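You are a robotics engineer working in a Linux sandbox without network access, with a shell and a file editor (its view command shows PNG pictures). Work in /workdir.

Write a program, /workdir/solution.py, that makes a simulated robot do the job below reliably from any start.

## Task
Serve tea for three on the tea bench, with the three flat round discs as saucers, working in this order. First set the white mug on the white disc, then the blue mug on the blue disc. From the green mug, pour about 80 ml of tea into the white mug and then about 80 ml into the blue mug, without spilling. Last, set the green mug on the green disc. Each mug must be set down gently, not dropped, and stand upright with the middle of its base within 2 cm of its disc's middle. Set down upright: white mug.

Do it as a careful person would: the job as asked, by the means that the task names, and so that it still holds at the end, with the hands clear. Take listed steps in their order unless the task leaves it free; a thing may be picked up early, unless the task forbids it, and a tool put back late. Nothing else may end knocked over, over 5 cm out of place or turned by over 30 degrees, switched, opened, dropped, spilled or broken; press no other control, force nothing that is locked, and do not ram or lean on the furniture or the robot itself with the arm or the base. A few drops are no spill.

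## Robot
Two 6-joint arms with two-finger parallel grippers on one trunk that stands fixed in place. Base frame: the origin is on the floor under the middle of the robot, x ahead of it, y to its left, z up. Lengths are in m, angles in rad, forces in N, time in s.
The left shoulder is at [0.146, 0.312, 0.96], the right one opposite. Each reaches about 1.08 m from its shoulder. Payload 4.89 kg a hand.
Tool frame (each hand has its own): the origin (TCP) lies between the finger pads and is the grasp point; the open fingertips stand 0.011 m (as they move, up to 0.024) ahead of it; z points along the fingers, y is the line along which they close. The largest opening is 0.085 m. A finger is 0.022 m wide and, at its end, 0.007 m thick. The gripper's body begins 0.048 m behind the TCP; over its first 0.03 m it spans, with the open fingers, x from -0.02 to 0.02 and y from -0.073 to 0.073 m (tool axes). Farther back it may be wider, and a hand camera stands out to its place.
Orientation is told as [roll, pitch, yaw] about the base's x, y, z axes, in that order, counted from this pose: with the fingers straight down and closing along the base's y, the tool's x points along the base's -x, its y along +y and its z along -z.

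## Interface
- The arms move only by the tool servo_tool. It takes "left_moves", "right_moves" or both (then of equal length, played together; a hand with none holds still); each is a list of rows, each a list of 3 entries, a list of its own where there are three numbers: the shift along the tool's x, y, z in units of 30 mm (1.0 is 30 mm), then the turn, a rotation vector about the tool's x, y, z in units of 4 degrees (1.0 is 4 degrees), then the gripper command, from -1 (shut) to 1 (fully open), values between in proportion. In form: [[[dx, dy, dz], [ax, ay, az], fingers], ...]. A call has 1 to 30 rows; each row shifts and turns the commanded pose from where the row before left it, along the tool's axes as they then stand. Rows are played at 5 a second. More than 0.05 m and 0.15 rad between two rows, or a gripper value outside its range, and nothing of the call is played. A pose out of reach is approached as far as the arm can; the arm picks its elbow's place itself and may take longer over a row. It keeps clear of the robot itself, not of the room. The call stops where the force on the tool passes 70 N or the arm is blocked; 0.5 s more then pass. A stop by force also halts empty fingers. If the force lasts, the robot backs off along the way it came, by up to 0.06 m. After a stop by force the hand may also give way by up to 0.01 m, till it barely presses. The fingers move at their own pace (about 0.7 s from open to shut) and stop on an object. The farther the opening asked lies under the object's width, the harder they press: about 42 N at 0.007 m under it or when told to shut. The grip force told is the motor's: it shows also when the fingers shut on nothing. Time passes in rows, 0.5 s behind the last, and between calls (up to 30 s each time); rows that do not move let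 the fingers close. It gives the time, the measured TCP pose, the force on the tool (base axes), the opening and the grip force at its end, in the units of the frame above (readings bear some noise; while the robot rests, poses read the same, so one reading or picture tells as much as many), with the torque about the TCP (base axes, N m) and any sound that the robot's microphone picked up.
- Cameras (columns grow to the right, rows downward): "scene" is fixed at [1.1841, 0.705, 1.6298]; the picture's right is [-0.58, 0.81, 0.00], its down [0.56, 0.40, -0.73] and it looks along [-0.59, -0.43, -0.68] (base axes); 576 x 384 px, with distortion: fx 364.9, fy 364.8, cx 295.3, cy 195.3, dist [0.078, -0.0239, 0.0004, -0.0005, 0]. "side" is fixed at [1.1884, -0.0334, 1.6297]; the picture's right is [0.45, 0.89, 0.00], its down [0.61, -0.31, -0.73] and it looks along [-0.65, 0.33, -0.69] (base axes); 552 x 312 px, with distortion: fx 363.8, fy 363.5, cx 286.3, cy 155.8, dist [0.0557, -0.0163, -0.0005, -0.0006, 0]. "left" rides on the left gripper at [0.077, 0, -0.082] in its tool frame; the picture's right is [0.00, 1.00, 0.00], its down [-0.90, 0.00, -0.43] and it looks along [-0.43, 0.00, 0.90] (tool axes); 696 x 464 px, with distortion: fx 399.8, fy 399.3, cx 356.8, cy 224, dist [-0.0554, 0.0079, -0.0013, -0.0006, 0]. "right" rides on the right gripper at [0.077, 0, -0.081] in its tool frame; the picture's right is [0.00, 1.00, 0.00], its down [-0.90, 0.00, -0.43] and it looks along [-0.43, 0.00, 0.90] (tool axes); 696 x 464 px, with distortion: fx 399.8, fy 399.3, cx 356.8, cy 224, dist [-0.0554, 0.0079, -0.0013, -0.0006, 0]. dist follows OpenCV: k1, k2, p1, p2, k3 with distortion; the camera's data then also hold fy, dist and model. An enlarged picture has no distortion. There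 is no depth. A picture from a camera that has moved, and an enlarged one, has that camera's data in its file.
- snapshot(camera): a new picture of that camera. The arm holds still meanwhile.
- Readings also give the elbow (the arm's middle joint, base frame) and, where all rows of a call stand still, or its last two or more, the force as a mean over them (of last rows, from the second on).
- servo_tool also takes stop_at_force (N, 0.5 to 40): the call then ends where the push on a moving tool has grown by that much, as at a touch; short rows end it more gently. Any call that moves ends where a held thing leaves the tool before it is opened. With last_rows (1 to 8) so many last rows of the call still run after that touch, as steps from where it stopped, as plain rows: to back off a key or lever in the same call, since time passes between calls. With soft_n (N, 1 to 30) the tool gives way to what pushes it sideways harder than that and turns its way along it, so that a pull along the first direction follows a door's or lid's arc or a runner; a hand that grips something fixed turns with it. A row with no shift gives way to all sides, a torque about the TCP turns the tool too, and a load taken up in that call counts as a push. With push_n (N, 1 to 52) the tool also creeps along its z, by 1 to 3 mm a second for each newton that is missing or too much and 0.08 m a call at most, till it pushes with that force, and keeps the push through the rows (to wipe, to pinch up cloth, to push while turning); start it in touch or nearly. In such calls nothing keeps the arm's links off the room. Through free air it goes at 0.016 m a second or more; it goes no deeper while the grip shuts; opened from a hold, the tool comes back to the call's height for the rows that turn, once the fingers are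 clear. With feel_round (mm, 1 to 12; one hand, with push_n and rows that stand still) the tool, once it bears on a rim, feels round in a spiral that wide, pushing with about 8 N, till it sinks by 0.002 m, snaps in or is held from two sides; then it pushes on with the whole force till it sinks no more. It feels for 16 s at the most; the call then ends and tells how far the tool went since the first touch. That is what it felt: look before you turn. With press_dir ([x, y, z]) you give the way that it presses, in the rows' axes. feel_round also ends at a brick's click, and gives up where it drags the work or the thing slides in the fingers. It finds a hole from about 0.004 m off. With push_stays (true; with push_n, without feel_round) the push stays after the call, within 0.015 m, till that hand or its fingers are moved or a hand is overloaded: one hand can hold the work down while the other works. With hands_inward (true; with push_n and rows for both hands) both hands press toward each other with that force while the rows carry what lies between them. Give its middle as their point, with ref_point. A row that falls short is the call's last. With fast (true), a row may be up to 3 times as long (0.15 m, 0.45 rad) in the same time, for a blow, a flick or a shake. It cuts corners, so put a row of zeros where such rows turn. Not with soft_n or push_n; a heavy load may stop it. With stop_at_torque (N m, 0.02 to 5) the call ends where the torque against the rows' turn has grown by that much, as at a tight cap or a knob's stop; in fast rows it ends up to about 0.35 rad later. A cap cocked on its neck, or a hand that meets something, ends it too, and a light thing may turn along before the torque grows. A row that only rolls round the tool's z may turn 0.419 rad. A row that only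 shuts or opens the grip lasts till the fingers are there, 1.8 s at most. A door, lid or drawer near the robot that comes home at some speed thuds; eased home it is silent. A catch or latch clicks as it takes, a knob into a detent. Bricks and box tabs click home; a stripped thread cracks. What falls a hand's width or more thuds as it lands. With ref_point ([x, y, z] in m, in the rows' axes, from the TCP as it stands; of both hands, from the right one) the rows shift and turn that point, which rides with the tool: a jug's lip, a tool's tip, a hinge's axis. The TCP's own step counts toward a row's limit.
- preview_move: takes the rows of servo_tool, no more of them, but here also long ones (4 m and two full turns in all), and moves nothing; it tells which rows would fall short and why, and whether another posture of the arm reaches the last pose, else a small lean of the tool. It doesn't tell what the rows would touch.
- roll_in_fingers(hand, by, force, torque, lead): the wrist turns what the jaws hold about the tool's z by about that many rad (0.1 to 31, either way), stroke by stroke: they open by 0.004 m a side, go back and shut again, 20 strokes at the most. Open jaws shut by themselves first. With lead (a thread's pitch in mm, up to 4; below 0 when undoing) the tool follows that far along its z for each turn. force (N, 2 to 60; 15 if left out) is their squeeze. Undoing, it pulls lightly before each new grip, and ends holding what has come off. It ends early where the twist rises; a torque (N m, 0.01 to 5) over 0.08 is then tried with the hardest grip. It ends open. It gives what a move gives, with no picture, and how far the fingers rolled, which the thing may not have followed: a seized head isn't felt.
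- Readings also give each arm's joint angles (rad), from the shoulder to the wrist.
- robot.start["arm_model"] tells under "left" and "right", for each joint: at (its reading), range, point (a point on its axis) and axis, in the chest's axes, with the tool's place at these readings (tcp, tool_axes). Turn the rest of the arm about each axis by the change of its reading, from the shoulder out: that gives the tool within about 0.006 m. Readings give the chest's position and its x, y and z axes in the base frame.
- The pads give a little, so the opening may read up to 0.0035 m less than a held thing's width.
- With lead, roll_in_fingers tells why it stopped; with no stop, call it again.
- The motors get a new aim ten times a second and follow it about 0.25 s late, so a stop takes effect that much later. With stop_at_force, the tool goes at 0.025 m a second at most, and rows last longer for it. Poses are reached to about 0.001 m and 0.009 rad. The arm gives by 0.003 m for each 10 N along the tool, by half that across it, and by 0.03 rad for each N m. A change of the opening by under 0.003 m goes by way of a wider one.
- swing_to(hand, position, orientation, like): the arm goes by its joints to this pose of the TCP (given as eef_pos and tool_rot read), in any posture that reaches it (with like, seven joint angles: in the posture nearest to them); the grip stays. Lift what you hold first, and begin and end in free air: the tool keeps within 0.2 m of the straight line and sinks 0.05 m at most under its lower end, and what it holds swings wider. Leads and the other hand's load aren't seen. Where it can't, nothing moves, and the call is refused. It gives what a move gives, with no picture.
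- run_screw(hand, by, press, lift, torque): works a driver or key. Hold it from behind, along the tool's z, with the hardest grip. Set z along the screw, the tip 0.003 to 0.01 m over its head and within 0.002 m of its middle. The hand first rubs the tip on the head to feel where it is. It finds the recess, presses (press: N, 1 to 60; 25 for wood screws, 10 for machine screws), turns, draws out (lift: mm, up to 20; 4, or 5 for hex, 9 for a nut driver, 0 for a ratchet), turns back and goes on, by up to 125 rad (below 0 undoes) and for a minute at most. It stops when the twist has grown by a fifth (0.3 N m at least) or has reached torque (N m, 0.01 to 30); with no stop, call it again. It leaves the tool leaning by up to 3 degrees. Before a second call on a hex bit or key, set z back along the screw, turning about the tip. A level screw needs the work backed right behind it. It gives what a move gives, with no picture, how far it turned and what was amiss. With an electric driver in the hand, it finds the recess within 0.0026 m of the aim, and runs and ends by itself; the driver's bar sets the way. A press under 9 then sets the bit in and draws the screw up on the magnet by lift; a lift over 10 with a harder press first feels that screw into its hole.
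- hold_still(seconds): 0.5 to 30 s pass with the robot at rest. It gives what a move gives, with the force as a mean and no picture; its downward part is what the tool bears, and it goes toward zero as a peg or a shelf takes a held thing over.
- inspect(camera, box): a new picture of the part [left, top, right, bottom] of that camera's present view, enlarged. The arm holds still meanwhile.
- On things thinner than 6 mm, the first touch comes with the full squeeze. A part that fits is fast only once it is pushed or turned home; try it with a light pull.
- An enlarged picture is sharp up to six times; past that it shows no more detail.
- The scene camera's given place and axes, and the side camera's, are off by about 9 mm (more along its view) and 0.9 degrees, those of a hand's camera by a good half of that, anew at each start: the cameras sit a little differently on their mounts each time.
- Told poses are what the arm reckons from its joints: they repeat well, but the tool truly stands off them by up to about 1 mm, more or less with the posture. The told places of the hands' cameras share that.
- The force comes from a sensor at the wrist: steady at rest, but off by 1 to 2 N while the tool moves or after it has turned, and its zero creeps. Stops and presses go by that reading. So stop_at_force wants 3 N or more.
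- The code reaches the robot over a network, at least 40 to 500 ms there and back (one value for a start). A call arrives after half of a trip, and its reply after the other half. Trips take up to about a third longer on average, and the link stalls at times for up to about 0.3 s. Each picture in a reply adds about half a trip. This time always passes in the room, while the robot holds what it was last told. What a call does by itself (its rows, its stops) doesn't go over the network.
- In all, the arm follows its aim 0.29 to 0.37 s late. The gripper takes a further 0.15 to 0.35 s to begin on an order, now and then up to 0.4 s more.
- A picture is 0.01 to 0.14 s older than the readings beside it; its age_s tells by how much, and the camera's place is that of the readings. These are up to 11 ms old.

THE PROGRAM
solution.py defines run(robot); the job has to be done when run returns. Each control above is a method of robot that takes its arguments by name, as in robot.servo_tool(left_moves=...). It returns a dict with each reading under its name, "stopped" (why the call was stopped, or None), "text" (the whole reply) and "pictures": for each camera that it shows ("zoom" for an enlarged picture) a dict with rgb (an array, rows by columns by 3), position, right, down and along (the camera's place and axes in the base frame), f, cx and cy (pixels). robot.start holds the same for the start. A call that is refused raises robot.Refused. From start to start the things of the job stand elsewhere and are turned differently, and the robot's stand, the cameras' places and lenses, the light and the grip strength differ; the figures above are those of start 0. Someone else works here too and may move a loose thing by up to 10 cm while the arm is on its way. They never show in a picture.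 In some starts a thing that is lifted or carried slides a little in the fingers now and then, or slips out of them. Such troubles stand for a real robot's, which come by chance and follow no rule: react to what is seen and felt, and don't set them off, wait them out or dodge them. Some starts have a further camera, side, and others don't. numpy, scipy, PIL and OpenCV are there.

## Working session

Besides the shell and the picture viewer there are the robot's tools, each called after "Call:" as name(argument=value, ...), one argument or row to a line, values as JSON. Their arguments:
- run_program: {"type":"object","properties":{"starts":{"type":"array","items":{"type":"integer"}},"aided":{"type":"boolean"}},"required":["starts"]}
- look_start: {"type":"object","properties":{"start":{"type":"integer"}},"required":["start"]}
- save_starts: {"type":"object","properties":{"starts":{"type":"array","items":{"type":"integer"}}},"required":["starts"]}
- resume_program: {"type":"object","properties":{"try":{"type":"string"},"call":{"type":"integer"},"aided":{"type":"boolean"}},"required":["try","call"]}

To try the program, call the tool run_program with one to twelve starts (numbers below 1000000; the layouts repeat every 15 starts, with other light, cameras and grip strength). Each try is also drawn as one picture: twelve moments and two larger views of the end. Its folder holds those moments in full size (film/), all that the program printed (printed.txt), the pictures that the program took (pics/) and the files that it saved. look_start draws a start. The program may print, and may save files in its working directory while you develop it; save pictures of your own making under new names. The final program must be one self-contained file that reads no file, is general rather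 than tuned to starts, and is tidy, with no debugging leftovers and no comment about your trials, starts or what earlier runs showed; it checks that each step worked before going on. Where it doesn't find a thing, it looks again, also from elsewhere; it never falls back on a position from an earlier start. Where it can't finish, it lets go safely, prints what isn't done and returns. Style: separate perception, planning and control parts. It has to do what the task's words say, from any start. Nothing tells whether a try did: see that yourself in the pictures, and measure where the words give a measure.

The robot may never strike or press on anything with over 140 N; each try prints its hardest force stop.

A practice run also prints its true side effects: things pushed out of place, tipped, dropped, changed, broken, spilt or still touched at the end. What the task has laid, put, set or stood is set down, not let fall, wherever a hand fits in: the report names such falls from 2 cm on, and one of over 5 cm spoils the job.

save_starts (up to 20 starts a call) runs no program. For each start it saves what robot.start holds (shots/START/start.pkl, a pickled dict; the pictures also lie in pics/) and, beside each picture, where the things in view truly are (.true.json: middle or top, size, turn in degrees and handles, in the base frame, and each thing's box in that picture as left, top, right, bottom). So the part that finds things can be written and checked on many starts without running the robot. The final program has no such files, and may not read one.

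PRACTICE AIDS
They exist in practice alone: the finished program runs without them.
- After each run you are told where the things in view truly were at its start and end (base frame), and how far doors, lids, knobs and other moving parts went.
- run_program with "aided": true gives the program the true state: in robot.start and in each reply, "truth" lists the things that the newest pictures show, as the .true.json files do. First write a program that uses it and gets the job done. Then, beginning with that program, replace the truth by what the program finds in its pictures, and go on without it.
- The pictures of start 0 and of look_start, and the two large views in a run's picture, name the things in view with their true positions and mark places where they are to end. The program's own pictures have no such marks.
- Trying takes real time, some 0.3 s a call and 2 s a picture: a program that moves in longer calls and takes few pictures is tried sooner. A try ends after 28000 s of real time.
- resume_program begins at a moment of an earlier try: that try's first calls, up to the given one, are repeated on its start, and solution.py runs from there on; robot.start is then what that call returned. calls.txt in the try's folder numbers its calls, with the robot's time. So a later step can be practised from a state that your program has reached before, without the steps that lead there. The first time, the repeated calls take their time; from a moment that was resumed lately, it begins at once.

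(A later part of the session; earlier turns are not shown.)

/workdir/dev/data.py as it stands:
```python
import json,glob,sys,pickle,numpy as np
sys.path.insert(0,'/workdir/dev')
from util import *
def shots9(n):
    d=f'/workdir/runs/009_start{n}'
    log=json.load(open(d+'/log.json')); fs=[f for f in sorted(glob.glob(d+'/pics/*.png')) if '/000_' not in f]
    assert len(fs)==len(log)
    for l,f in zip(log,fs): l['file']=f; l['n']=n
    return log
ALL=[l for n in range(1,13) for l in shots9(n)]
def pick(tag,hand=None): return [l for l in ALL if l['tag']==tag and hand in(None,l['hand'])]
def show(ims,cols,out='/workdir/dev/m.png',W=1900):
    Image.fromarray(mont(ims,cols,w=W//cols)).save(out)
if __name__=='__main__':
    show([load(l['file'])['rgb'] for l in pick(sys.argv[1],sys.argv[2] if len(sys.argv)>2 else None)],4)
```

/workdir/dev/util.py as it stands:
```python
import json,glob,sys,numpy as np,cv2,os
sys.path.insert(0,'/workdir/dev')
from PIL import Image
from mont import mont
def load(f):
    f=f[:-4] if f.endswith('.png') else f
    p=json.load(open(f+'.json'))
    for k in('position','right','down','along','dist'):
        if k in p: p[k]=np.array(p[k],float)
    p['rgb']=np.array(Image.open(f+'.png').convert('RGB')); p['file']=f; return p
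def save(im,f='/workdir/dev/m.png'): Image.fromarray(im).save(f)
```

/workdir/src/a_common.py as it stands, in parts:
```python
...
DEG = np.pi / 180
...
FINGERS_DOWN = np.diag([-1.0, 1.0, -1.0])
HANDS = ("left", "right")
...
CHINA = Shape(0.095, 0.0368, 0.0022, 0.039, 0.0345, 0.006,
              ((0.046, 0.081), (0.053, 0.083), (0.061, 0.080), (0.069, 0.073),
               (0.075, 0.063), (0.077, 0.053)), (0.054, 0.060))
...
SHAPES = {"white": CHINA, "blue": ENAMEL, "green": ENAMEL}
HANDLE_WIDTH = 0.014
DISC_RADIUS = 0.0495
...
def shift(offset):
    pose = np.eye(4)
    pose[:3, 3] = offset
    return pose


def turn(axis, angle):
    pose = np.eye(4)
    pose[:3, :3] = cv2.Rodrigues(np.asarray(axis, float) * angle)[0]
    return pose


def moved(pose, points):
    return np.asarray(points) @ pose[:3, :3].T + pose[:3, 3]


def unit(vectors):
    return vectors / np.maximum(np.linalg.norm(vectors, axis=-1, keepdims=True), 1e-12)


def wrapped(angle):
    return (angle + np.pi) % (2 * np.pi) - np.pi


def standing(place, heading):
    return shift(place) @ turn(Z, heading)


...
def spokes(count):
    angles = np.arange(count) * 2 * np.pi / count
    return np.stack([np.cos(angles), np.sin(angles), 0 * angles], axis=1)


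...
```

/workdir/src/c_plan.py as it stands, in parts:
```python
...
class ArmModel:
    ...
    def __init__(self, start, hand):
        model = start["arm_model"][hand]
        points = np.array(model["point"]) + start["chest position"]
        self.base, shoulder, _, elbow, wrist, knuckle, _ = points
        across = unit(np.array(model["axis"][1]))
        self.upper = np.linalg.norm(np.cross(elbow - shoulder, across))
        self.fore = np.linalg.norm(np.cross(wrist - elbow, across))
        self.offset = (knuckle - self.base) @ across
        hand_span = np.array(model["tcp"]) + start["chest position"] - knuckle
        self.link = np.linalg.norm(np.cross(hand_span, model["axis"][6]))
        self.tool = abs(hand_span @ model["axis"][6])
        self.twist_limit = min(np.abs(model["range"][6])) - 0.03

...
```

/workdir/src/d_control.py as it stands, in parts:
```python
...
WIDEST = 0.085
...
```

View /workdir/dev/m.png

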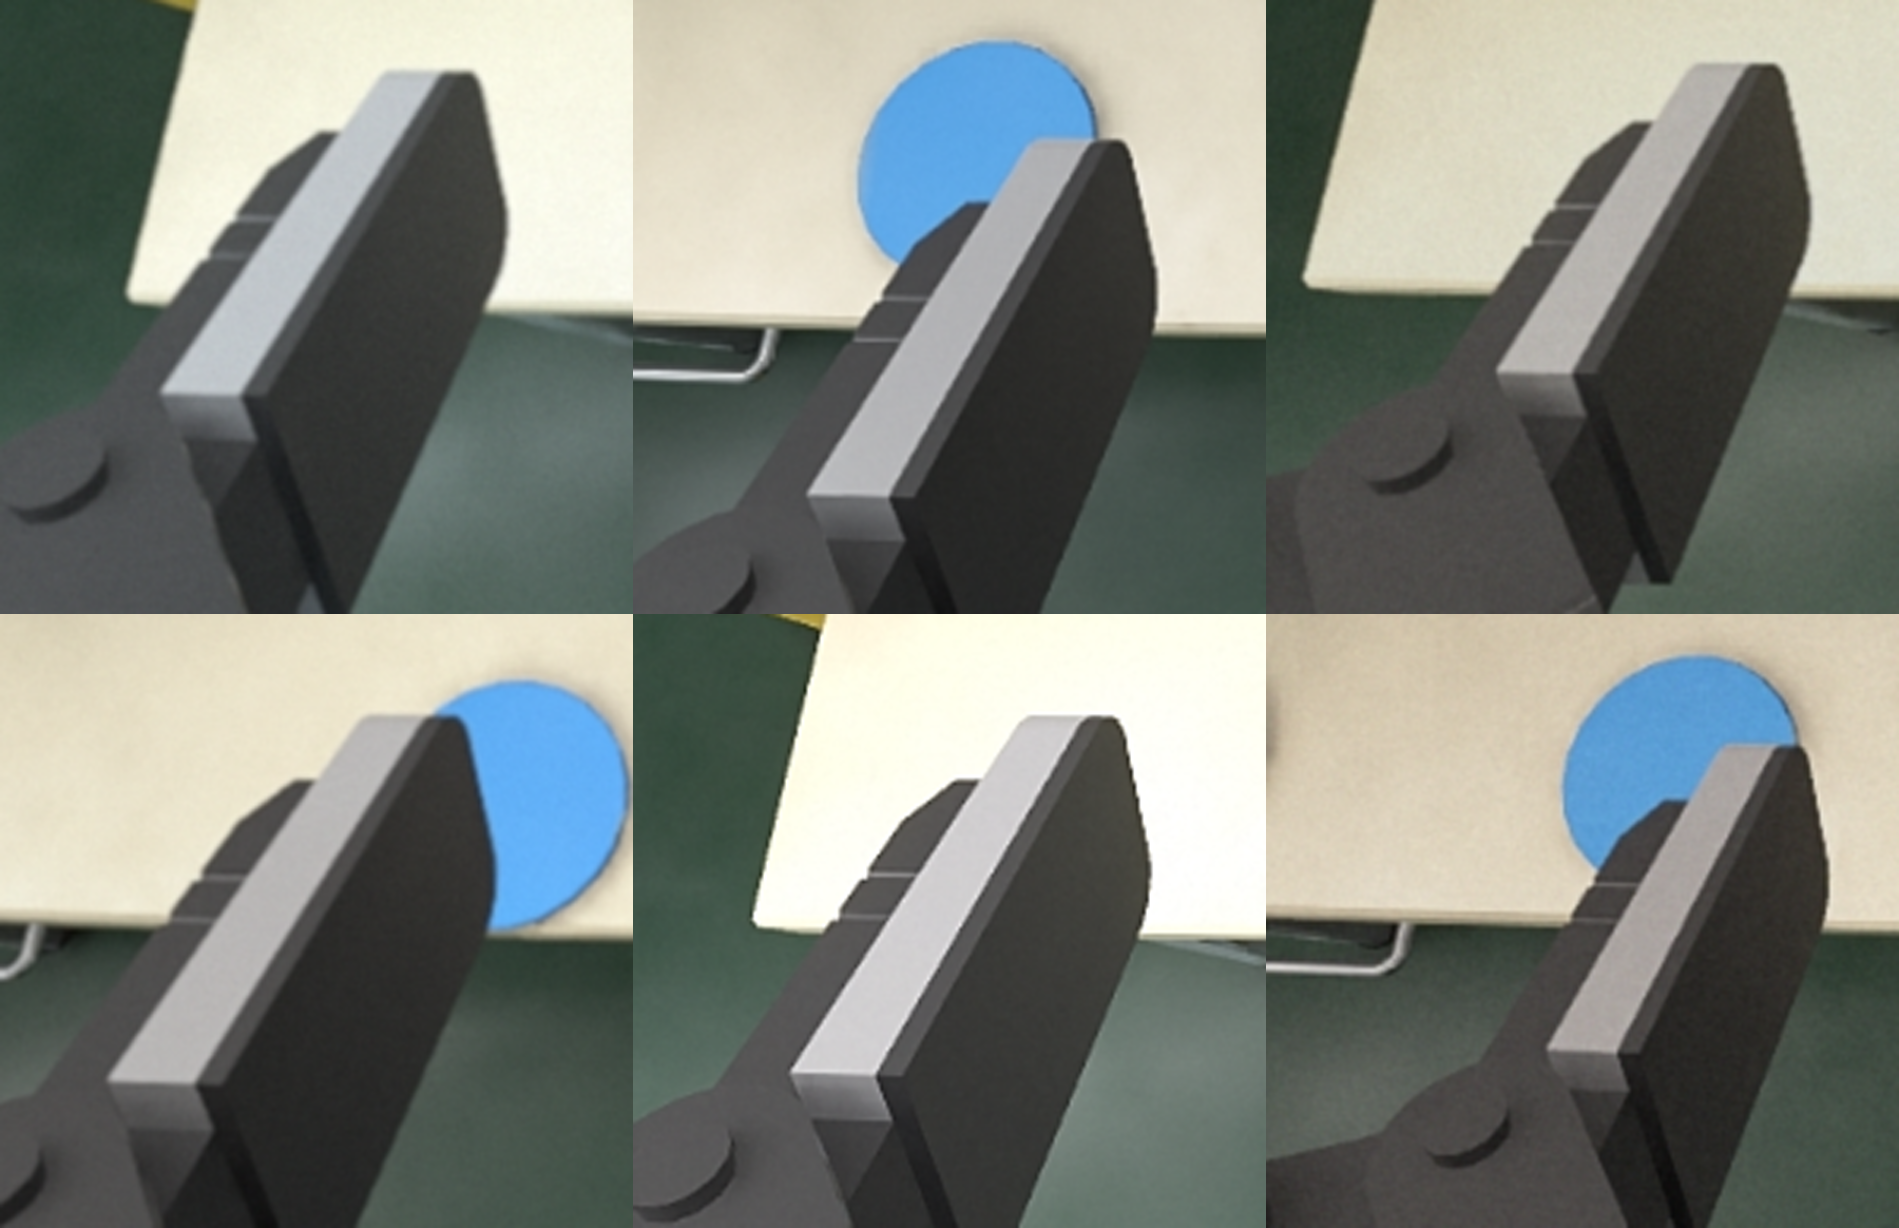

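```bash
cd /workdir && cat > src/b_see.py <<'EOF'


# ---------------------------------------------------------------------------
# Perception
# ---------------------------------------------------------------------------

def sample(image, pixels):
    return ndimage.map_coordinates(image, [pixels[..., 1], pixels[..., 0]], order=1, mode="nearest")


def told_pose(picture):
    pose = np.eye(4)
    pose[:3] = np.stack([picture[key] for key in ("right", "down", "along", "position")], axis=1)
    return pose


class View:
    """A hand camera's picture, with the parts that the fingers or a held mug cover marked."""

    def __init__(self, picture, tool, mount, gap):
        self.picture, self.tool, self.pose = picture, tool, tool @ mount
        self.eye = self.pose[:3, 3]
        self.rgb = cv2.GaussianBlur(np.asarray(picture["rgb"], np.float32), (0, 0), 0.7)
        red, green, blue = np.moveaxis(self.rgb / np.percentile(self.rgb, 75), 2, 0)
        self.grey, self.pale = (red + green + blue) / 3, blue
        self.vivid = np.maximum(green, blue) - red
        self.free = np.pad(np.ones(np.subtract(red.shape, 6), np.uint8), 3)
        tip = 0.025 - 0.013 * (gap / WIDEST) ** 2
        for side in (-1, 1):
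            finger = product((-0.012, 0.012), (gap / 2 - 0.001, gap / 2 + 0.015), (-0.04, tip))
            self.cover(moved(tool, np.array(list(finger)) * (1, side, 1)))
            link = product((-0.02, 0.02), (gap / 2, 0.08), (-0.06, tip - 0.045))
            self.cover(moved(tool, np.array(list(link)) * (1, side, 1)))

    def pixels(self, points):
        local = (np.asarray(points) - self.eye) @ self.pose[:3, :3]
        x, y = np.moveaxis(np.clip(local[..., :2] / np.maximum(local[..., 2:], 1e-3), -1.5, 1.5), -1, 0)
        k1, k2, p1, p2, k3 = self.picture.get("dist", np.zeros(5))
        r2 = x * x + y * y
        gain = 1 + r2 * (k1 + r2 * (k2 + r2 * k3))
        u = x * gain + 2 * p1 * x * y + p2 * (r2 + 2 * x * x)
        v = y * gain + 2 * p2 * x * y + p1 * (r2 + 2 * y * y)
        return np.stack([self.picture["cx"] + u * self.picture["f"],
                         self.picture["cy"] + v * self.picture.get("fy", self.picture["f"])], axis=-1)

    def cover(self, points):
        cv2.fillConvexPoly(self.free, cv2.convexHull(self.pixels(points).astype(np.int32)), 0)

    def shows(self, points):
        return sample(self.free, self.pixels(points)) > 0

    def tint(self, colour):
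        """A grey-scale image in which things of this colour are brighter than the bench."""
        return self.pale if colour == "white" else self.vivid


def fit_edges(view, image, outline, spread, reaches, faint=0.02):
    """Fit a model to the edges in an image; returns its values and the share of it that was met.

    outline(values) gives points and tangents, the brighter side on the tangent's left.
    spread is how far from zero each value may be expected; reaches are in pixels.
    """
    spread = np.asarray(spread, float)
    values = np.zeros(len(spread))
    for reach in reaches:
        points, tangents = outline(values * spread)
        pixels = view.pixels(points)
        normals = unit(view.pixels(points + 1e-4 * tangents) - pixels)[:, ::-1] * (1, -1)
        steps = np.arange(-reach, reach + 0.1, 0.2)
        spots = pixels[:, None] + steps[:, None] * normals[:, None]
        rise = sample(image, spots + 0.8 * normals[:, None]) - sample(image, spots - 0.8 * normals[:, None])
        best = np.argmax(rise * (1 - 0.4 * (steps / (reach + 2)) ** 2), axis=1)
        shown = view.shows(points)
        trust = shown * (np.abs(steps[best]) < reach - 0.1) * np.clip(rise[np.arange(len(best)), best] / faint - 0.5, 0, 1)
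        slopes = np.stack([np.sum((view.pixels(outline((values + nudge) * spread)[0]) - pixels) * normals, 1) / 0.01
                           for nudge in 0.01 * np.eye(len(spread))], axis=1)
        change = np.zeros(len(spread))
        for scale in np.geomspace(reach, max(0.5, reach / 6), 4):
            weights = trust / (1 + ((steps[best] - slopes @ change) / scale) ** 2) ** 2
            change = np.linalg.solve(slopes.T * weights @ slopes + np.eye(len(spread)),
                                     slopes.T * weights @ steps[best] - values)
        values += change
    met = trust * (np.abs(steps[best] - slopes @ change) < 1.2)
    fit_edges.last = (pixels, normals, steps[best], slopes @ change, trust)  # DEV
    return values * spread, met.sum() / max(shown.sum(), 0.5 * len(shown))


def nudged(values):
    """A small rigid motion from a shift and a rotation vector."""
    return shift(values[:3]) @ turn(values[3:], 1.0)
EOF
sed -i 's/^HANDLE_WIDTH = 0.014/WIDEST = 0.085          # the largest opening of the fingers\nHANDLE_WIDTH = 0.014/' src/a_common.py; sed -i '/^WIDEST = 0.085$/d' src/d_control.py
cat > dev/lib.py <<'EOF'
import sys,glob,pickle; sys.path.insert(0,'/workdir/dev')
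from data import *
exec(''.join(open(f).read() for f in sorted(glob.glob('/workdir/src/*.py'))))
def start(n): return pickle.load(open(f'/workdir/shots/{n}/start.pkl','rb'))
def toolpose(pos,rot):
    p=shift(pos); p[:3,:3]=Rotation.from_euler('xyz',rot).as_matrix()@FINGERS_DOWN; return p
def toldmount(s,h): return np.linalg.inv(toolpose(s[h+'_eef_pos'],s[h+'_tool_rot']))@told_pose(s['pictures'][h])
def tmug(t,c):
    h=(t['yaw']-180)*DEG; o=0.019 if c=='white' else 0.016
    return standing([t['centre'][0]+o*np.cos(h),t['centre'][1]+o*np.sin(h),t['centre'][2]-SHAPES[c].height/2+(0.0005 if c=='white' else 0)],wrapped(h))
def dots(im,px,col=(255,0,0),k=1,o=(0,0),r=1):
    for u,v in np.reshape(px,(-1,2)):
        cv2.circle(im,(int(((u-o[0]+.5)*k-.5)*16),int(((v-o[1]+.5)*k-.5)*16)),r*16,col,-1,cv2.LINE_AA,4)
    return im
np.set_printoptions(precision=2,suppress=True,linewidth=170)
EOF
cat > dev/cal1.py <<'EOF'
from lib import *
# y1,y2,zt,zb,xb, xtop, xbot
def edges(m):
    y1,y2,zt,zb,xb,xt,xl,zc=m; y0=0.0426
    E=[((xt,y1,zb+0.001),(xt,y1,zt-0.004),14,1),((xt,y2,zt-0.012),(xt,y2,zb+0.001),10,1),((xt,y2-0.001,zb),(xt,y1+.001,zb),4,1),
       ((xb,y2-0.0015,zb),(xb,y1+.001,zb),3,1),((0.007,y0,zt),(-0.007,y0,zt),7,-1),((xl,y0,zt-0.005),(xl,y0,zb+0.003),10,-1),((xt,y1,zc),(xt,y0+.0003,zc),3,-1)]
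    P=[];T=[];K=[]
    for s in(-1,1):
        for k,(a,b,n,sg) in enumerate(E):
            P.append(np.linspace(a,b,n)*(1,s,1)); T.append(np.tile(unit(np.subtract(b,a))*(1,s,1)*sg*-s,(n,1))); K+=[k]*n
    return np.concatenate(P),np.concatenate(T),np.array(K)
def cal(pic,told,m):
    v=View(pic,np.eye(4),told,0.085); v.free[3:-3,3:-3]=1
    P,T,K=edges(m)
    grid=np.array(list(product(np.arange(-15,15.1,1)/1000,repeat=3)))
    px=v.pixels(P); n=unit(v.pixels(P+1e-4*T)-px)[:,::-1]*(1,-1)
    sp=v.pixels(P+grid[:,None]); im=cv2.GaussianBlur(v.grey,(0,0),1.2)
    sc=np.clip(sample(im,sp+3*n)-sample(im,sp-3*n),-.3,.3).mean(1); g=grid[sc.argmax()]
    def outline(x):
        M=np.linalg.inv(told@nudged(x)@np.linalg.inv(told))@shift(g)
        return moved(M,P),T
    x,met=fit_edges(v,v.grey,outline,[.01]*3+[.009]*3,(6,4,2,2))
    return shift(-g)@told@nudged(x),met,v,sc.max()
if __name__=='__main__':
    m=np.array([0.044,0.0495,0.011,-0.021,0.008,0.011,-0.011,0.0105])
    ims=[]
    for l in pick('survey')[:6]:
        s=start(l['n']); told=toldmount(s,l['hand']); pic=load(l['file'])
        M,met,v,sc=cal(pic,told,m)
        print(l['n'],l['hand'],(M-told)[:3,3]*1000,Rotation.from_matrix(told[:3,:3].T@M[:3,:3]).as_rotvec()/DEG,met,sc)
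        px,n,o,f,tr=fit_edges.last
        im=cv2.resize(pic['rgb'][270:],None,fx=2.7,fy=2.7,interpolation=cv2.INTER_CUBIC)
        dots(im,px,k=2.7,o=(0,270),r=2); dots(im,px+3*n,(0,0,255),k=2.7,o=(0,270))
        ims.append(im)
    show(ims[:3],1)
EOF
cd dev && time python cal1.py
```

```text
1 left [-4.7   0.2   6.83] [-0.1   0.23  0.26] 0.43030907126034007 0.12752552
1 right [-0.5  -0.97 11.05] [0.05 0.18 0.29] 0.3754528979865872 0.13530476
2 left [-1.4  -1.42  3.54] [-0.23  0.12  0.51] 0.3893581465178845 0.1282741
2 right [-7.14 -1.25 14.18] [0.03 0.03 0.  ] 0.37936829547492823 0.13375033
3 left [-3.84 -2.84 11.74] [-0.04  0.22 -0.1 ] 0.37373737373737376 0.11748222
3 right [ 6.22 -1.49  1.08] [-0.07 -0.1  -0.37] 0.36661342546051623 0.12483191
real	0m4.138s
user	0m3.547s
sys	0m0.635s
```

View /workdir/dev/m.png

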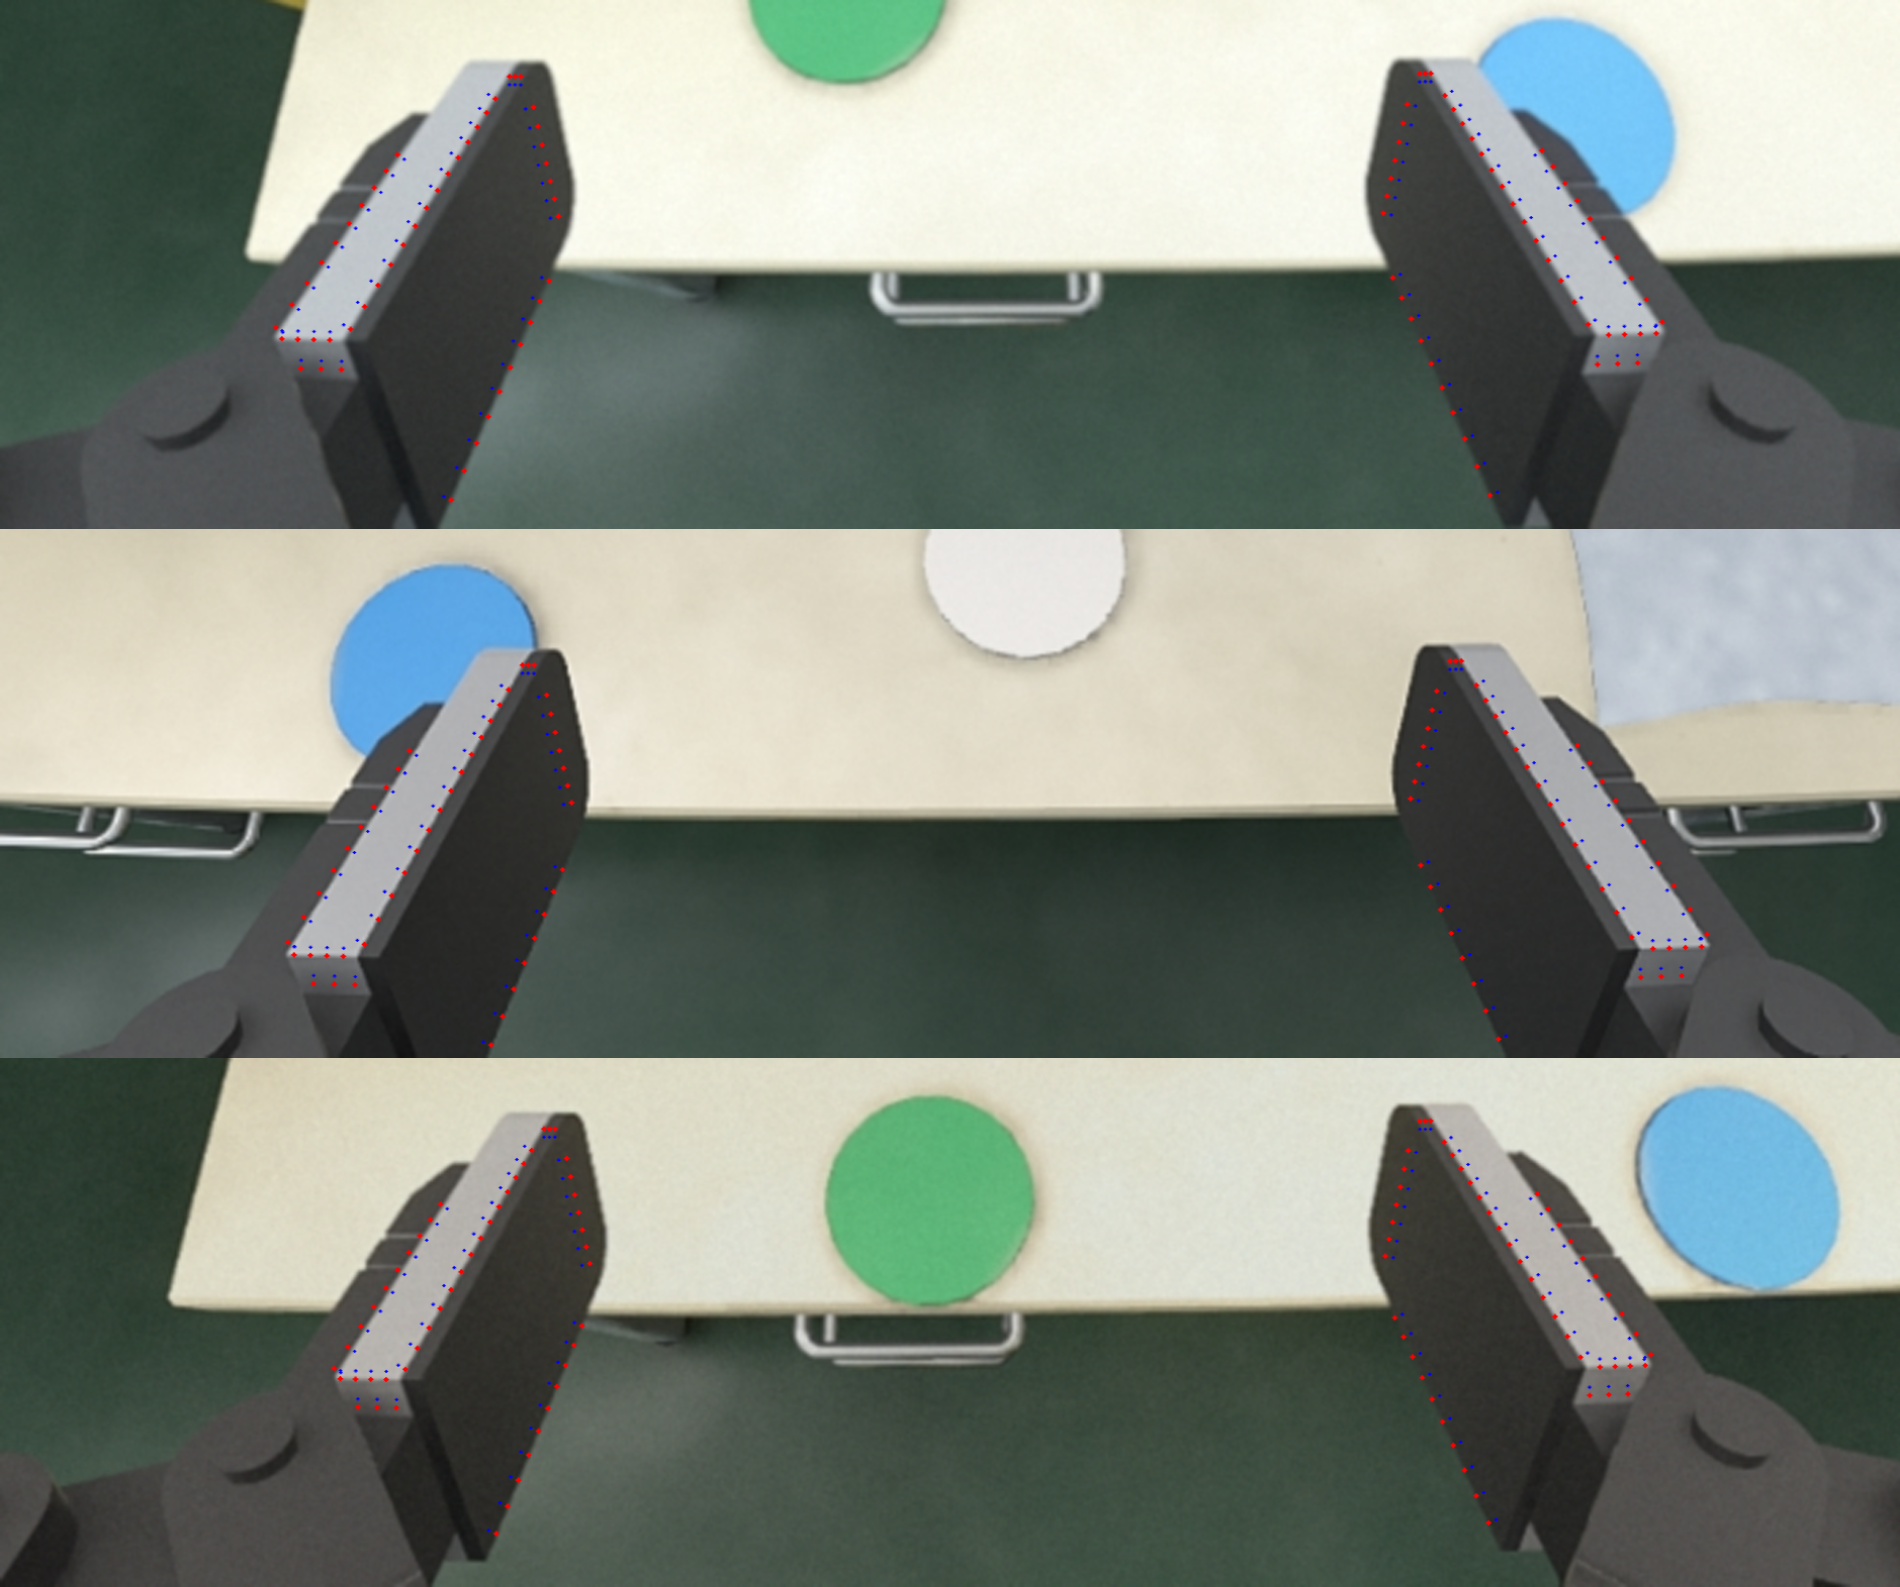

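```bash
cd /workdir/dev && sed -i 's/,7,-1)/,7,1)/; s/,10,-1)/,10,1)/; s/,3,-1)\]/,3,1)]/' cal1.py && cat > cal2.py <<'EOF'
from cal1 import *
from scipy.optimize import least_squares
m=np.array([0.044,0.0492,0.011,-0.0265,0.0075,0.011,-0.011,0.011])
L=pick('survey')
for it in range(2):
    obs=[]
    for l in L:
        s=start(l['n']); told=toldmount(s,l['hand']); pic=load(l['file'])
        M,met,v,sc=cal(pic,told,m)
        v=View(pic,np.eye(4),M,0.085); v.free[3:-3,3:-3]=1
        P,T,K=edges(m)
        fit_edges(v,v.grey,lambda x:(P,T),[1e-3],(4,))
        px,n,o,f,tr=fit_edges.last
        obs.append((v,told,M,px+o[:,None]*n,n,tr,met))
    def res(z):
        mm=z[:8]/1000; P,T,K=edges(mm); r=[(z[5]-11)*30,(z[2]-11)*30]
        out=[np.array(r)]
        for i,(v,told,M,q,n,tr,met) in enumerate(obs):
            x=z[8+6*i:14+6*i]/1000; v.pose=told@nudged(x); v.eye=v.pose[:3,3]
            e=np.sum((v.pixels(P)-q)*n,1)*tr/0.4
            out+= [e/np.sqrt(1+(e/2)**2),x/([.005]*3+[.005]*3)]
        return np.concatenate(out)
    z0=np.r_[m*1000,np.concatenate([np.r_[(np.linalg.inv(o[1])@o[2])[:3,3],Rotation.from_matrix((np.linalg.inv(o[1])@o[2])[:3,:3]).as_rotvec()]*1000 for o in obs])]
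    z=least_squares(res,z0,max_nfev=12).x; m=z[:8]/1000; print(m*1000,np.array([o[-1] for o in obs]))
    x=z[8:].reshape(-1,6); print('mean',x.mean(0),'std',x.std(0))
    r=res(z)[2:].reshape(len(obs),-1)[:,:-6]*0.4; print([ (k,r[:,K==k].mean().round(2),r[:,K==k].std().round(2)) for k in range(7)])
print(x)
EOF
time python cal2.py
```

```text
[ 44.09  49.18  11.   -26.37   7.06  11.   -10.97  10.88] [0.92 0.83 0.86 0.84 0.87 0.87 0.91 0.92 0.93 0.86 0.91 0.91 0.9  0.89 0.87 0.86 0.86 0.88 0.89 0.86 0.87 0.86 0.89 0.89]
mean [-0.3  -0.12  1.81 -0.45  2.08  0.36] std [2.26 3.22 6.58 4.63 4.12 6.02]
[(0, np.float64(0.01), np.float64(0.14)), (1, np.float64(-0.0), np.float64(0.15)), (2, np.float64(0.0), np.float64(0.13)), (3, np.float64(-0.01), np.float64(0.17)), (4, np.float64(0.0), np.float64(0.15)), (5, np.float64(0.01), np.float64(0.15)), (6, np.float64(-0.02), np.float64(0.19))]
[ 44.11  49.19  11.   -26.34   7.04  11.   -10.94  10.95] [0.92 0.89 0.91 0.91 0.93 0.92 0.93 0.92 0.93 0.91 0.93 0.91 0.91 0.91 0.92 0.92 0.92 0.9  0.93 0.91 0.9  0.92 0.92 0.9 ]
mean [-0.31 -0.16  1.81 -0.6   2.08  0.32] std [2.27 3.22 6.58 4.66 4.09 6.04]
[(0, np.float64(0.0), np.float64(0.14)), (1, np.float64(0.0), np.float64(0.14)), (2, np.float64(0.0), np.float64(0.13)), (3, np.float64(-0.01), np.float64(0.16)), (4, np.float64(0.0), np.float64(0.15)), (5, np.float64(0.01), np.float64(0.15)), (6, np.float64(-0.02), np.float64(0.19))]
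[[ -0.22   3.7    3.26  -0.36   7.37   2.99]
 [ -0.9   -1.91   5.13   3.23   2.69   5.61]
 [ -1.28   1.38  -1.08 -11.15   0.99   9.58]
 [ -1.6    2.72  10.89   2.29   3.18  -1.51]
 [ -3.63   0.58   7.29  -1.57  10.06  -5.05]
 [ -1.85  -3.94  -6.69  -2.13   0.79  -7.87]
 [  3.33   1.78   0.76   1.67  -3.47  -2.24]
 [  2.51  -4.94   1.54  -1.86   2.67   0.03]
 [ -3.46  -5.76   7.4   -2.32   0.6   -5.82]
 [ -0.88   1.41   3.64   4.73   6.09   1.44]
 [  1.42   1.09  -0.84  -2.08   5.99 -10.36]
 [  1.58  -1.55  -3.03  -2.66  -1.11   1.45]
 [  0.86  -3.03   3.08   6.36   2.7  -12.2 ]
 [ -3.15   8.23 -10.    -0.92  -8.03   6.04]
 [  4.96   1.89   0.1   -8.18   4.     3.26]
 [ -2.11   1.27   6.95   3.5    2.94   1.94]
 [ -0.9   -1.31  10.71  -1.31  -6.44  -8.02]
 [ -1.36   0.86   2.07   1.12   4.53   4.34]
 [ -0.24  -0.79  -5.65  -1.16   0.57  -0.9 ]
 [  0.52  -0.27  -2.32  -9.18   1.81  -1.24]
 [ -1.46   2.77  16.02   8.29   4.29  12.45]
 [  0.09  -1.52   8.99   5.17  -2.34   3.69]
 [ -3.34   0.25  -4.26  -5.79   4.19   5.58]
 [  3.72  -6.72 -10.65  -0.06   5.88   4.4 ]]
real	0m23.127s
user	0m22.146s
sys	0m2.993s
```

```bash
cd /workdir && cat >> src/b_see.py <<'EOF'


# Straight edges of an open finger in the tool frame, in mm: the light strip and the dark pad.
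FINGER_EDGES = (((11, 44.1, -25), (11, 44.1, 7), 14), ((11, 49.2, -1), (11, 49.2, -25), 10),
                ((11, 48.2, -26.35), (11, 45.1, -26.35), 4), ((7, 47.7, -26.35), (7, 45.1, -26.35), 3),
                ((7, 42.6, 11), (-7, 42.6, 11), 7), ((-10.95, 42.6, 6), (-10.95, 42.6, -23), 10),
                ((11, 44.1, 10.95), (11, 42.9, 10.95), 3))


def fit_mount(picture, told):
    """The camera's true pose on its hand, from a picture of the open fingers; None if unclear."""
    points = np.concatenate([np.linspace(a, b, count) * (1, side, 1) / 1000
                             for side in (-1, 1) for a, b, count in FINGER_EDGES])
    tangents = np.concatenate([np.tile(unit(np.subtract(a, b)) * (side, 1, side), (count, 1))
                               for side in (-1, 1) for a, b, count in FINGER_EDGES])
    view = View(picture, np.eye(4), told)
    normals = view.normals(points, tangents)
    offsets = np.array(list(product(range(-13, 14), range(-13, 14), range(-26, 27, 2)))) / 1000
    pixels = view.pixels(points - (offsets @ told[:3, :3].T)[:, None])
    rise = sample(view.grey, pixels + 3 * normals) - sample(view.grey, pixels - 3 * normals)
    rough = told @ shift(offsets[np.argmax(np.clip(rise, -0.3, 0.3).sum(axis=1))])
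    values, met = fit_edges(view, view.grey,
                            lambda values: (moved(told @ np.linalg.inv(rough @ nudged(values)), points), tangents),
                            [0.02] * 6, (6, 4, 2, 2))
    return rough @ nudged(values) if met > 0.6 else None


def circle(pose, radius, height, count=72):
    """Points and tangents of a circle about a pose's z axis, its inside to the left from above."""
    return moved(pose, radius * spokes(count) + height * Z), np.cross(Z, spokes(count)) @ pose[:3, :3].T


def rim_outline(shape, pose, eye):
    """The inner and outer edge of a mug's rim: a dark bead on enamel, a light one on china."""
    points, tangents = circle(pose, shape.rim, shape.height)
    outward = unit(np.cross(tangents, eye - points))
    sense = 1 if shape is CHINA else -1
    return (np.r_[points + shape.bead * outward, points - shape.bead * outward],
            np.r_[sense * tangents, -sense * tangents])


def ring_places(view, image, height, edges, middle, reach, faint, count=6):
    """Likeliest (score, x, y) of a level ring whose edges are (radius, +1 if brighter inside)."""
    pitch = 0.0015
    half, margin = np.ceil(np.divide(reach, pitch)).astype(int) * np.ones(2, int), int(0.052 / pitch)
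    xs, ys = (middle[k] + pitch * np.arange(-half[k] - margin, half[k] + margin + 1) for k in (0, 1))
    plane = np.stack([*np.meshgrid(xs, ys, indexing="ij"), np.full((len(xs), len(ys)), height)], axis=2)
    pixels = view.pixels(plane).astype(np.float32)
    shown = cv2.remap(view.free, pixels, None, cv2.INTER_NEAREST).astype(np.float32)
    slope_x, slope_y = np.gradient(cv2.GaussianBlur(cv2.remap(image, pixels, None, cv2.INTER_LINEAR), (0, 0), 0.6))
    scale = shown / (np.hypot(slope_x, slope_y) + faint)
    total, seen = np.zeros((2, *(2 * half + 1)), np.float32)
    for (radius, sense), (cosine, sine, _) in product(edges, spokes(48).tolist()):
        i, j = margin + round(radius * cosine / pitch), margin + round(radius * sine / pitch)
        part = np.s_[i:i + total.shape[0], j:j + total.shape[1]]
        total -= (sense * cosine * slope_x[part] + sense * sine * slope_y[part]) * scale[part]
        seen += shown[part]
    score = total / np.maximum(seen, 30 * len(edges))
    peaks = np.argwhere((score == ndimage.maximum_filter(score, 15)) & (score > 0.15))
    return sorted(((score[i, j], xs[i + margin], ys[j + margin]) for i, j in peaks), reverse=True)[:count]
EOF
python - <<'EOF'
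s=open('/workdir/src/b_see.py').read()
s=s.replace('''    def __init__(self, picture, tool, mount, gap):''','''    def __init__(self, picture, tool, mount):''')
a=s.index("        tip = 0.025"); b=s.index("    def pixels(")
body=s[a:b]; s=s[:a]+"\n"+s[b:]
s=s.replace('''    def shows(self''','''    def cover_fingers(self, gap):
'''+body.replace('moved(tool','moved(self.tool')+'''    def shows(self''')
s=s.replace('''    def cover(self''','''    def normals(self, points, tangents):
        """Directions in the picture that point to the left of the tangents."""
        return unit(self.pixels(points + 1e-4 * tangents) - self.pixels(points))[..., ::-1] * (1, -1)

    def cover(self''')
s=s.replace('''        pixels = view.pixels(points)
        normals = unit(view.pixels(points + 1e-4 * tangents) - pixels)[:, ::-1] * (1, -1)
''','''        pixels, normals = view.pixels(points), view.normals(points, tangents)
''')
open('/workdir/src/b_see.py','w').write(s)
EOF
cat >> dev/lib.py <<'EOF'
import os
_MF='/workdir/dev/mounts.pkl'
_M=pickle.load(open(_MF,'rb')) if os.path.exists(_MF) else {}
def mount(n,h):
    if (n,h) not in _M:
        s=start(n); t=toldmount(s,h); _M[n,h]=(t,fit_mount(s['pictures'][h],t)); pickle.dump(_M,open(_MF,'wb'))
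    return _M[n,h]
def mkview(file,n,h,gap):
    t,M=mount(n,h); p=load(file); v=View(p,told_pose(p)@np.linalg.inv(t),M); v.cover_fingers(gap); return v
def lview(l): return mkview(l['file'],l['n'],l['hand'],l['gap'])
def crop(v,P,half,px=None,size=470,cols=None):
    c=v.pixels(P); r=int(half*v.picture['f']/np.linalg.norm(P-v.eye)); x,y=(c-r).astype(int)
    im=np.pad(v.picture['rgb'],((600,600),(600,600),(0,0)))[y+600:y+600+2*r,x+600:x+600+2*r]; k=size/(2*r)
    im=cv2.resize(im,(size,size),interpolation=cv2.INTER_CUBIC)
    for p,col in zip(px or [],cols or [(255,0,0),(0,0,255),(255,160,0),(255,0,255)]): dots(im,p,col,k,(x,y))
    return im
EOF
cat > dev/t1.py <<'EOF'
from lib import *
d=[]
for l in pick('survey'):
    t,M=mount(l['n'],l['hand']); M2=fit_mount(load(l['file']),t)
    E=np.linalg.inv(M)@M2; d.append(np.r_[E[:3,3],Rotation.from_matrix(E[:3,:3]).as_rotvec()]*1000)
print('start vs survey',np.std(d,0),np.abs(d).max(0))
for n in range(20):
    for h in HANDS: assert mount(n,h)[1] is not None,(n,h)
for c in('white','blue'):
  for tag in('look','pre','after'):
    out=[];prof=[]
    for l in pick(tag+' '+c):
        v=lview(l); T=tmug(l['truth'][c+' mug'],c); sh=SHAPES[c]
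        from dataclasses import replace
        x,met=fit_edges(v,v.pale if c=='white' else v.grey,lambda x:rim_outline(replace(sh,bead=sh.bead+x[3]),shift(x[:3])@T,v.eye),[.01]*3+[.002],(8,4,2,2))
        out.append(np.r_[x*1000,met]); px,n,o,f,tr=fit_edges.last; prof.append(np.where(tr>.5,o-f,np.nan))
    out=np.array(out); print(c,tag,out.mean(0),out.std(0),out[:,-1].min())
    print(np.nanmedian(prof,0)[::4].reshape(2,-1))
EOF
cd dev; time python t1.py 2>&1 | grep -v Warn
```

```text
  print(np.nanmedian(prof,0)[::4].reshape(2,-1))
start vs survey [0.08 0.1  0.03 1.04 0.53 0.43] [0.23 0.26 0.12 2.55 1.24 0.89]
white look [-4.95 -0.15  5.58 -3.76  0.93] [1.19 1.03 0.79 0.61 0.17] 0.3333333333333333
[[ 0.19  0.17 -0.18 -0.09 -0.01  0.19  0.18 -0.02  0.01 -0.19 -0.02 -0.4  -0.21 -0.01  0.01  0.01  0.21  0.38]
 [ 0.4   0.39  0.21  0.2  -0.   -0.39 -1.22 -0.18 -0.3  -0.18  0.21  0.2  -0.79 -0.09 -0.2  -0.18 -0.18  0.03]]
white pre [-2.85 -0.13  1.68 -2.75  0.63] [2.45 0.84 2.1  1.07 0.28] 0.2701726754506429
[[ 0.08 -0.08 -0.   -0.3  -0.11  0.01 -0.02  0.19  0.14  0.03 -0.21 -0.32 -0.59 -0.05  0.17  0.33  0.2   0.17]
 [ 0.44  0.6   0.39  0.29  0.01 -0.6  -0.73 -0.57 -0.36  0.01  0.21  0.21 -0.01 -0.21 -0.19 -0.18 -0.11  0.4 ]]
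white after [-2.64  0.28  1.03 -2.72  0.59] [3.64 1.03 2.69 0.96 0.28] 0.2777777777777778
[[ 0.2   0.19 -0.06 -0.2  -0.19 -0.03  0.    0.04  0.05  0.19 -0.03 -0.42 -0.41  0.01  0.12  0.2   0.19  0.3 ]
 [ 0.39  0.37  0.22 -0.02 -0.12 -1.04 -1.47 -0.77 -0.3  -0.03  0.06 -0.08  0.18 -0.15 -0.58 -0.37 -0.23  0.02]]
blue look [-5.44  0.11  7.06 -0.58  0.94] [1.05 1.15 0.97 0.05 0.05] 0.8335692087809244
[[-0.01  0.1   0.21  0.19  0.   -0.2  -0.2   0.01  0.    0.01 -0.09 -0.09 -0.21 -0.16  0.   -0.2   0.3   0.21]
 [-0.    0.01  0.19  0.19  0.   -0.01 -0.19  0.01 -0.09 -0.   -0.01 -0.   -0.01 -0.2  -0.    0.2   0.2   0.  ]]
blue pre [-5.55  0.08  3.96 -0.52  0.94] [1.04 1.11 0.92 0.03 0.04] 0.8735550774468316
[[ 0.39  0.4   0.4   0.19 -0.2  -0.4  -0.41  0.59  0.8   0.21  0.19 -0.21 -0.23 -0.32 -0.19 -0.22  0.41  0.41]
 [-0.02 -0.02  0.17  0.19  0.21 -0.23 -0.31 -0.21  0.18  0.49 -0.01 -0.01 -0.56 -0.41  0.2   0.1   0.1  -0.01]]
blue after [-5.59  0.82  4.1  -0.49  0.95] [0.96 1.11 0.73 0.05 0.05] 0.8333333333333334
[[ 0.19  0.21  0.21  0.18 -0.21 -0.49 -0.42  0.19  0.61 -0.17  0.41 -0.17 -0.4  -0.22 -0.17 -0.19  0.4   0.4 ]
 [ 0.01  0.01  0.03  0.2   0.31 -0.2  -0.4  -0.21  0.57  0.21  0.01 -0.17 -0.21 -0.36  0.02  0.19  0.19 -0.  ]]
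real	0m17.271s
user	0m15.324s
sys	0m2.026s
```

```bash
cd /workdir/dev && cat > t2.py <<'EOF'
from lib import *
from dataclasses import replace
ims=[]
for c in('white','blue'):
  for tag in('look','pre','held'):
    l=pick(tag+' '+c)[1]; v=lview(l); T=tmug(l['truth'][c+' mug'],c); sh=SHAPES[c]; print(l['truth'][c+' mug'])
    P,_=rim_outline(sh,T,v.eye)
    H=np.array([(-r,s*0.007,z) for r,z in sh.handle for s in(-1,1)])
    ims.append(crop(v,moved(T,[-0.015,0,0.07]),0.065,[v.pixels(P),v.pixels(moved(T,H)),v.pixels(circle(T,sh.bore,sh.floor)[0]),v.pixels(circle(T,sh.wall,0)[0])],size=630))
show(ims,3)
EOF
python t2.py
```

```text
{'name': 'mug', 'centre': [0.896, -0.041, 0.847], 'size': [0.116, 0.078, 0.095], 'yaw': 180.0, 'tilt': 0, 'foot_top_z': [0.8, 0.895], 'handles': [[0.842, -0.041, 0.855]]}
{'name': 'mug', 'centre': [0.896, -0.041, 0.847], 'size': [0.116, 0.078, 0.095], 'yaw': 180.0, 'tilt': 0, 'foot_top_z': [0.8, 0.895], 'handles': [[0.842, -0.041, 0.855]]}
{'name': 'mug', 'centre': [0.896, -0.04, 0.872], 'size': [0.116, 0.078, 0.095], 'yaw': 180.0, 'tilt': 1, 'foot_top_z': [0.823, 0.92], 'handles': [[0.842, -0.04, 0.88]]}
{'name': 'enamel mug', 'centre': [0.864, 0.371, 0.84], 'size': [0.118, 0.086, 0.08], 'yaw': 180.0, 'tilt': 0, 'foot_top_z': [0.8, 0.88], 'handles': [[0.807, 0.371, 0.851]]}
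{'name': 'enamel mug', 'centre': [0.864, 0.371, 0.84], 'size': [0.118, 0.086, 0.08], 'yaw': 180.0, 'tilt': 0, 'foot_top_z': [0.8, 0.88], 'handles': [[0.807, 0.371, 0.851]]}
{'name': 'enamel mug', 'centre': [0.865, 0.373, 0.864], 'size': [0.118, 0.086, 0.08], 'yaw': 177.0, 'tilt': 0, 'foot_top_z': [0.824, 0.905], 'handles': [[0.808, 0.375, 0.875]]}
```

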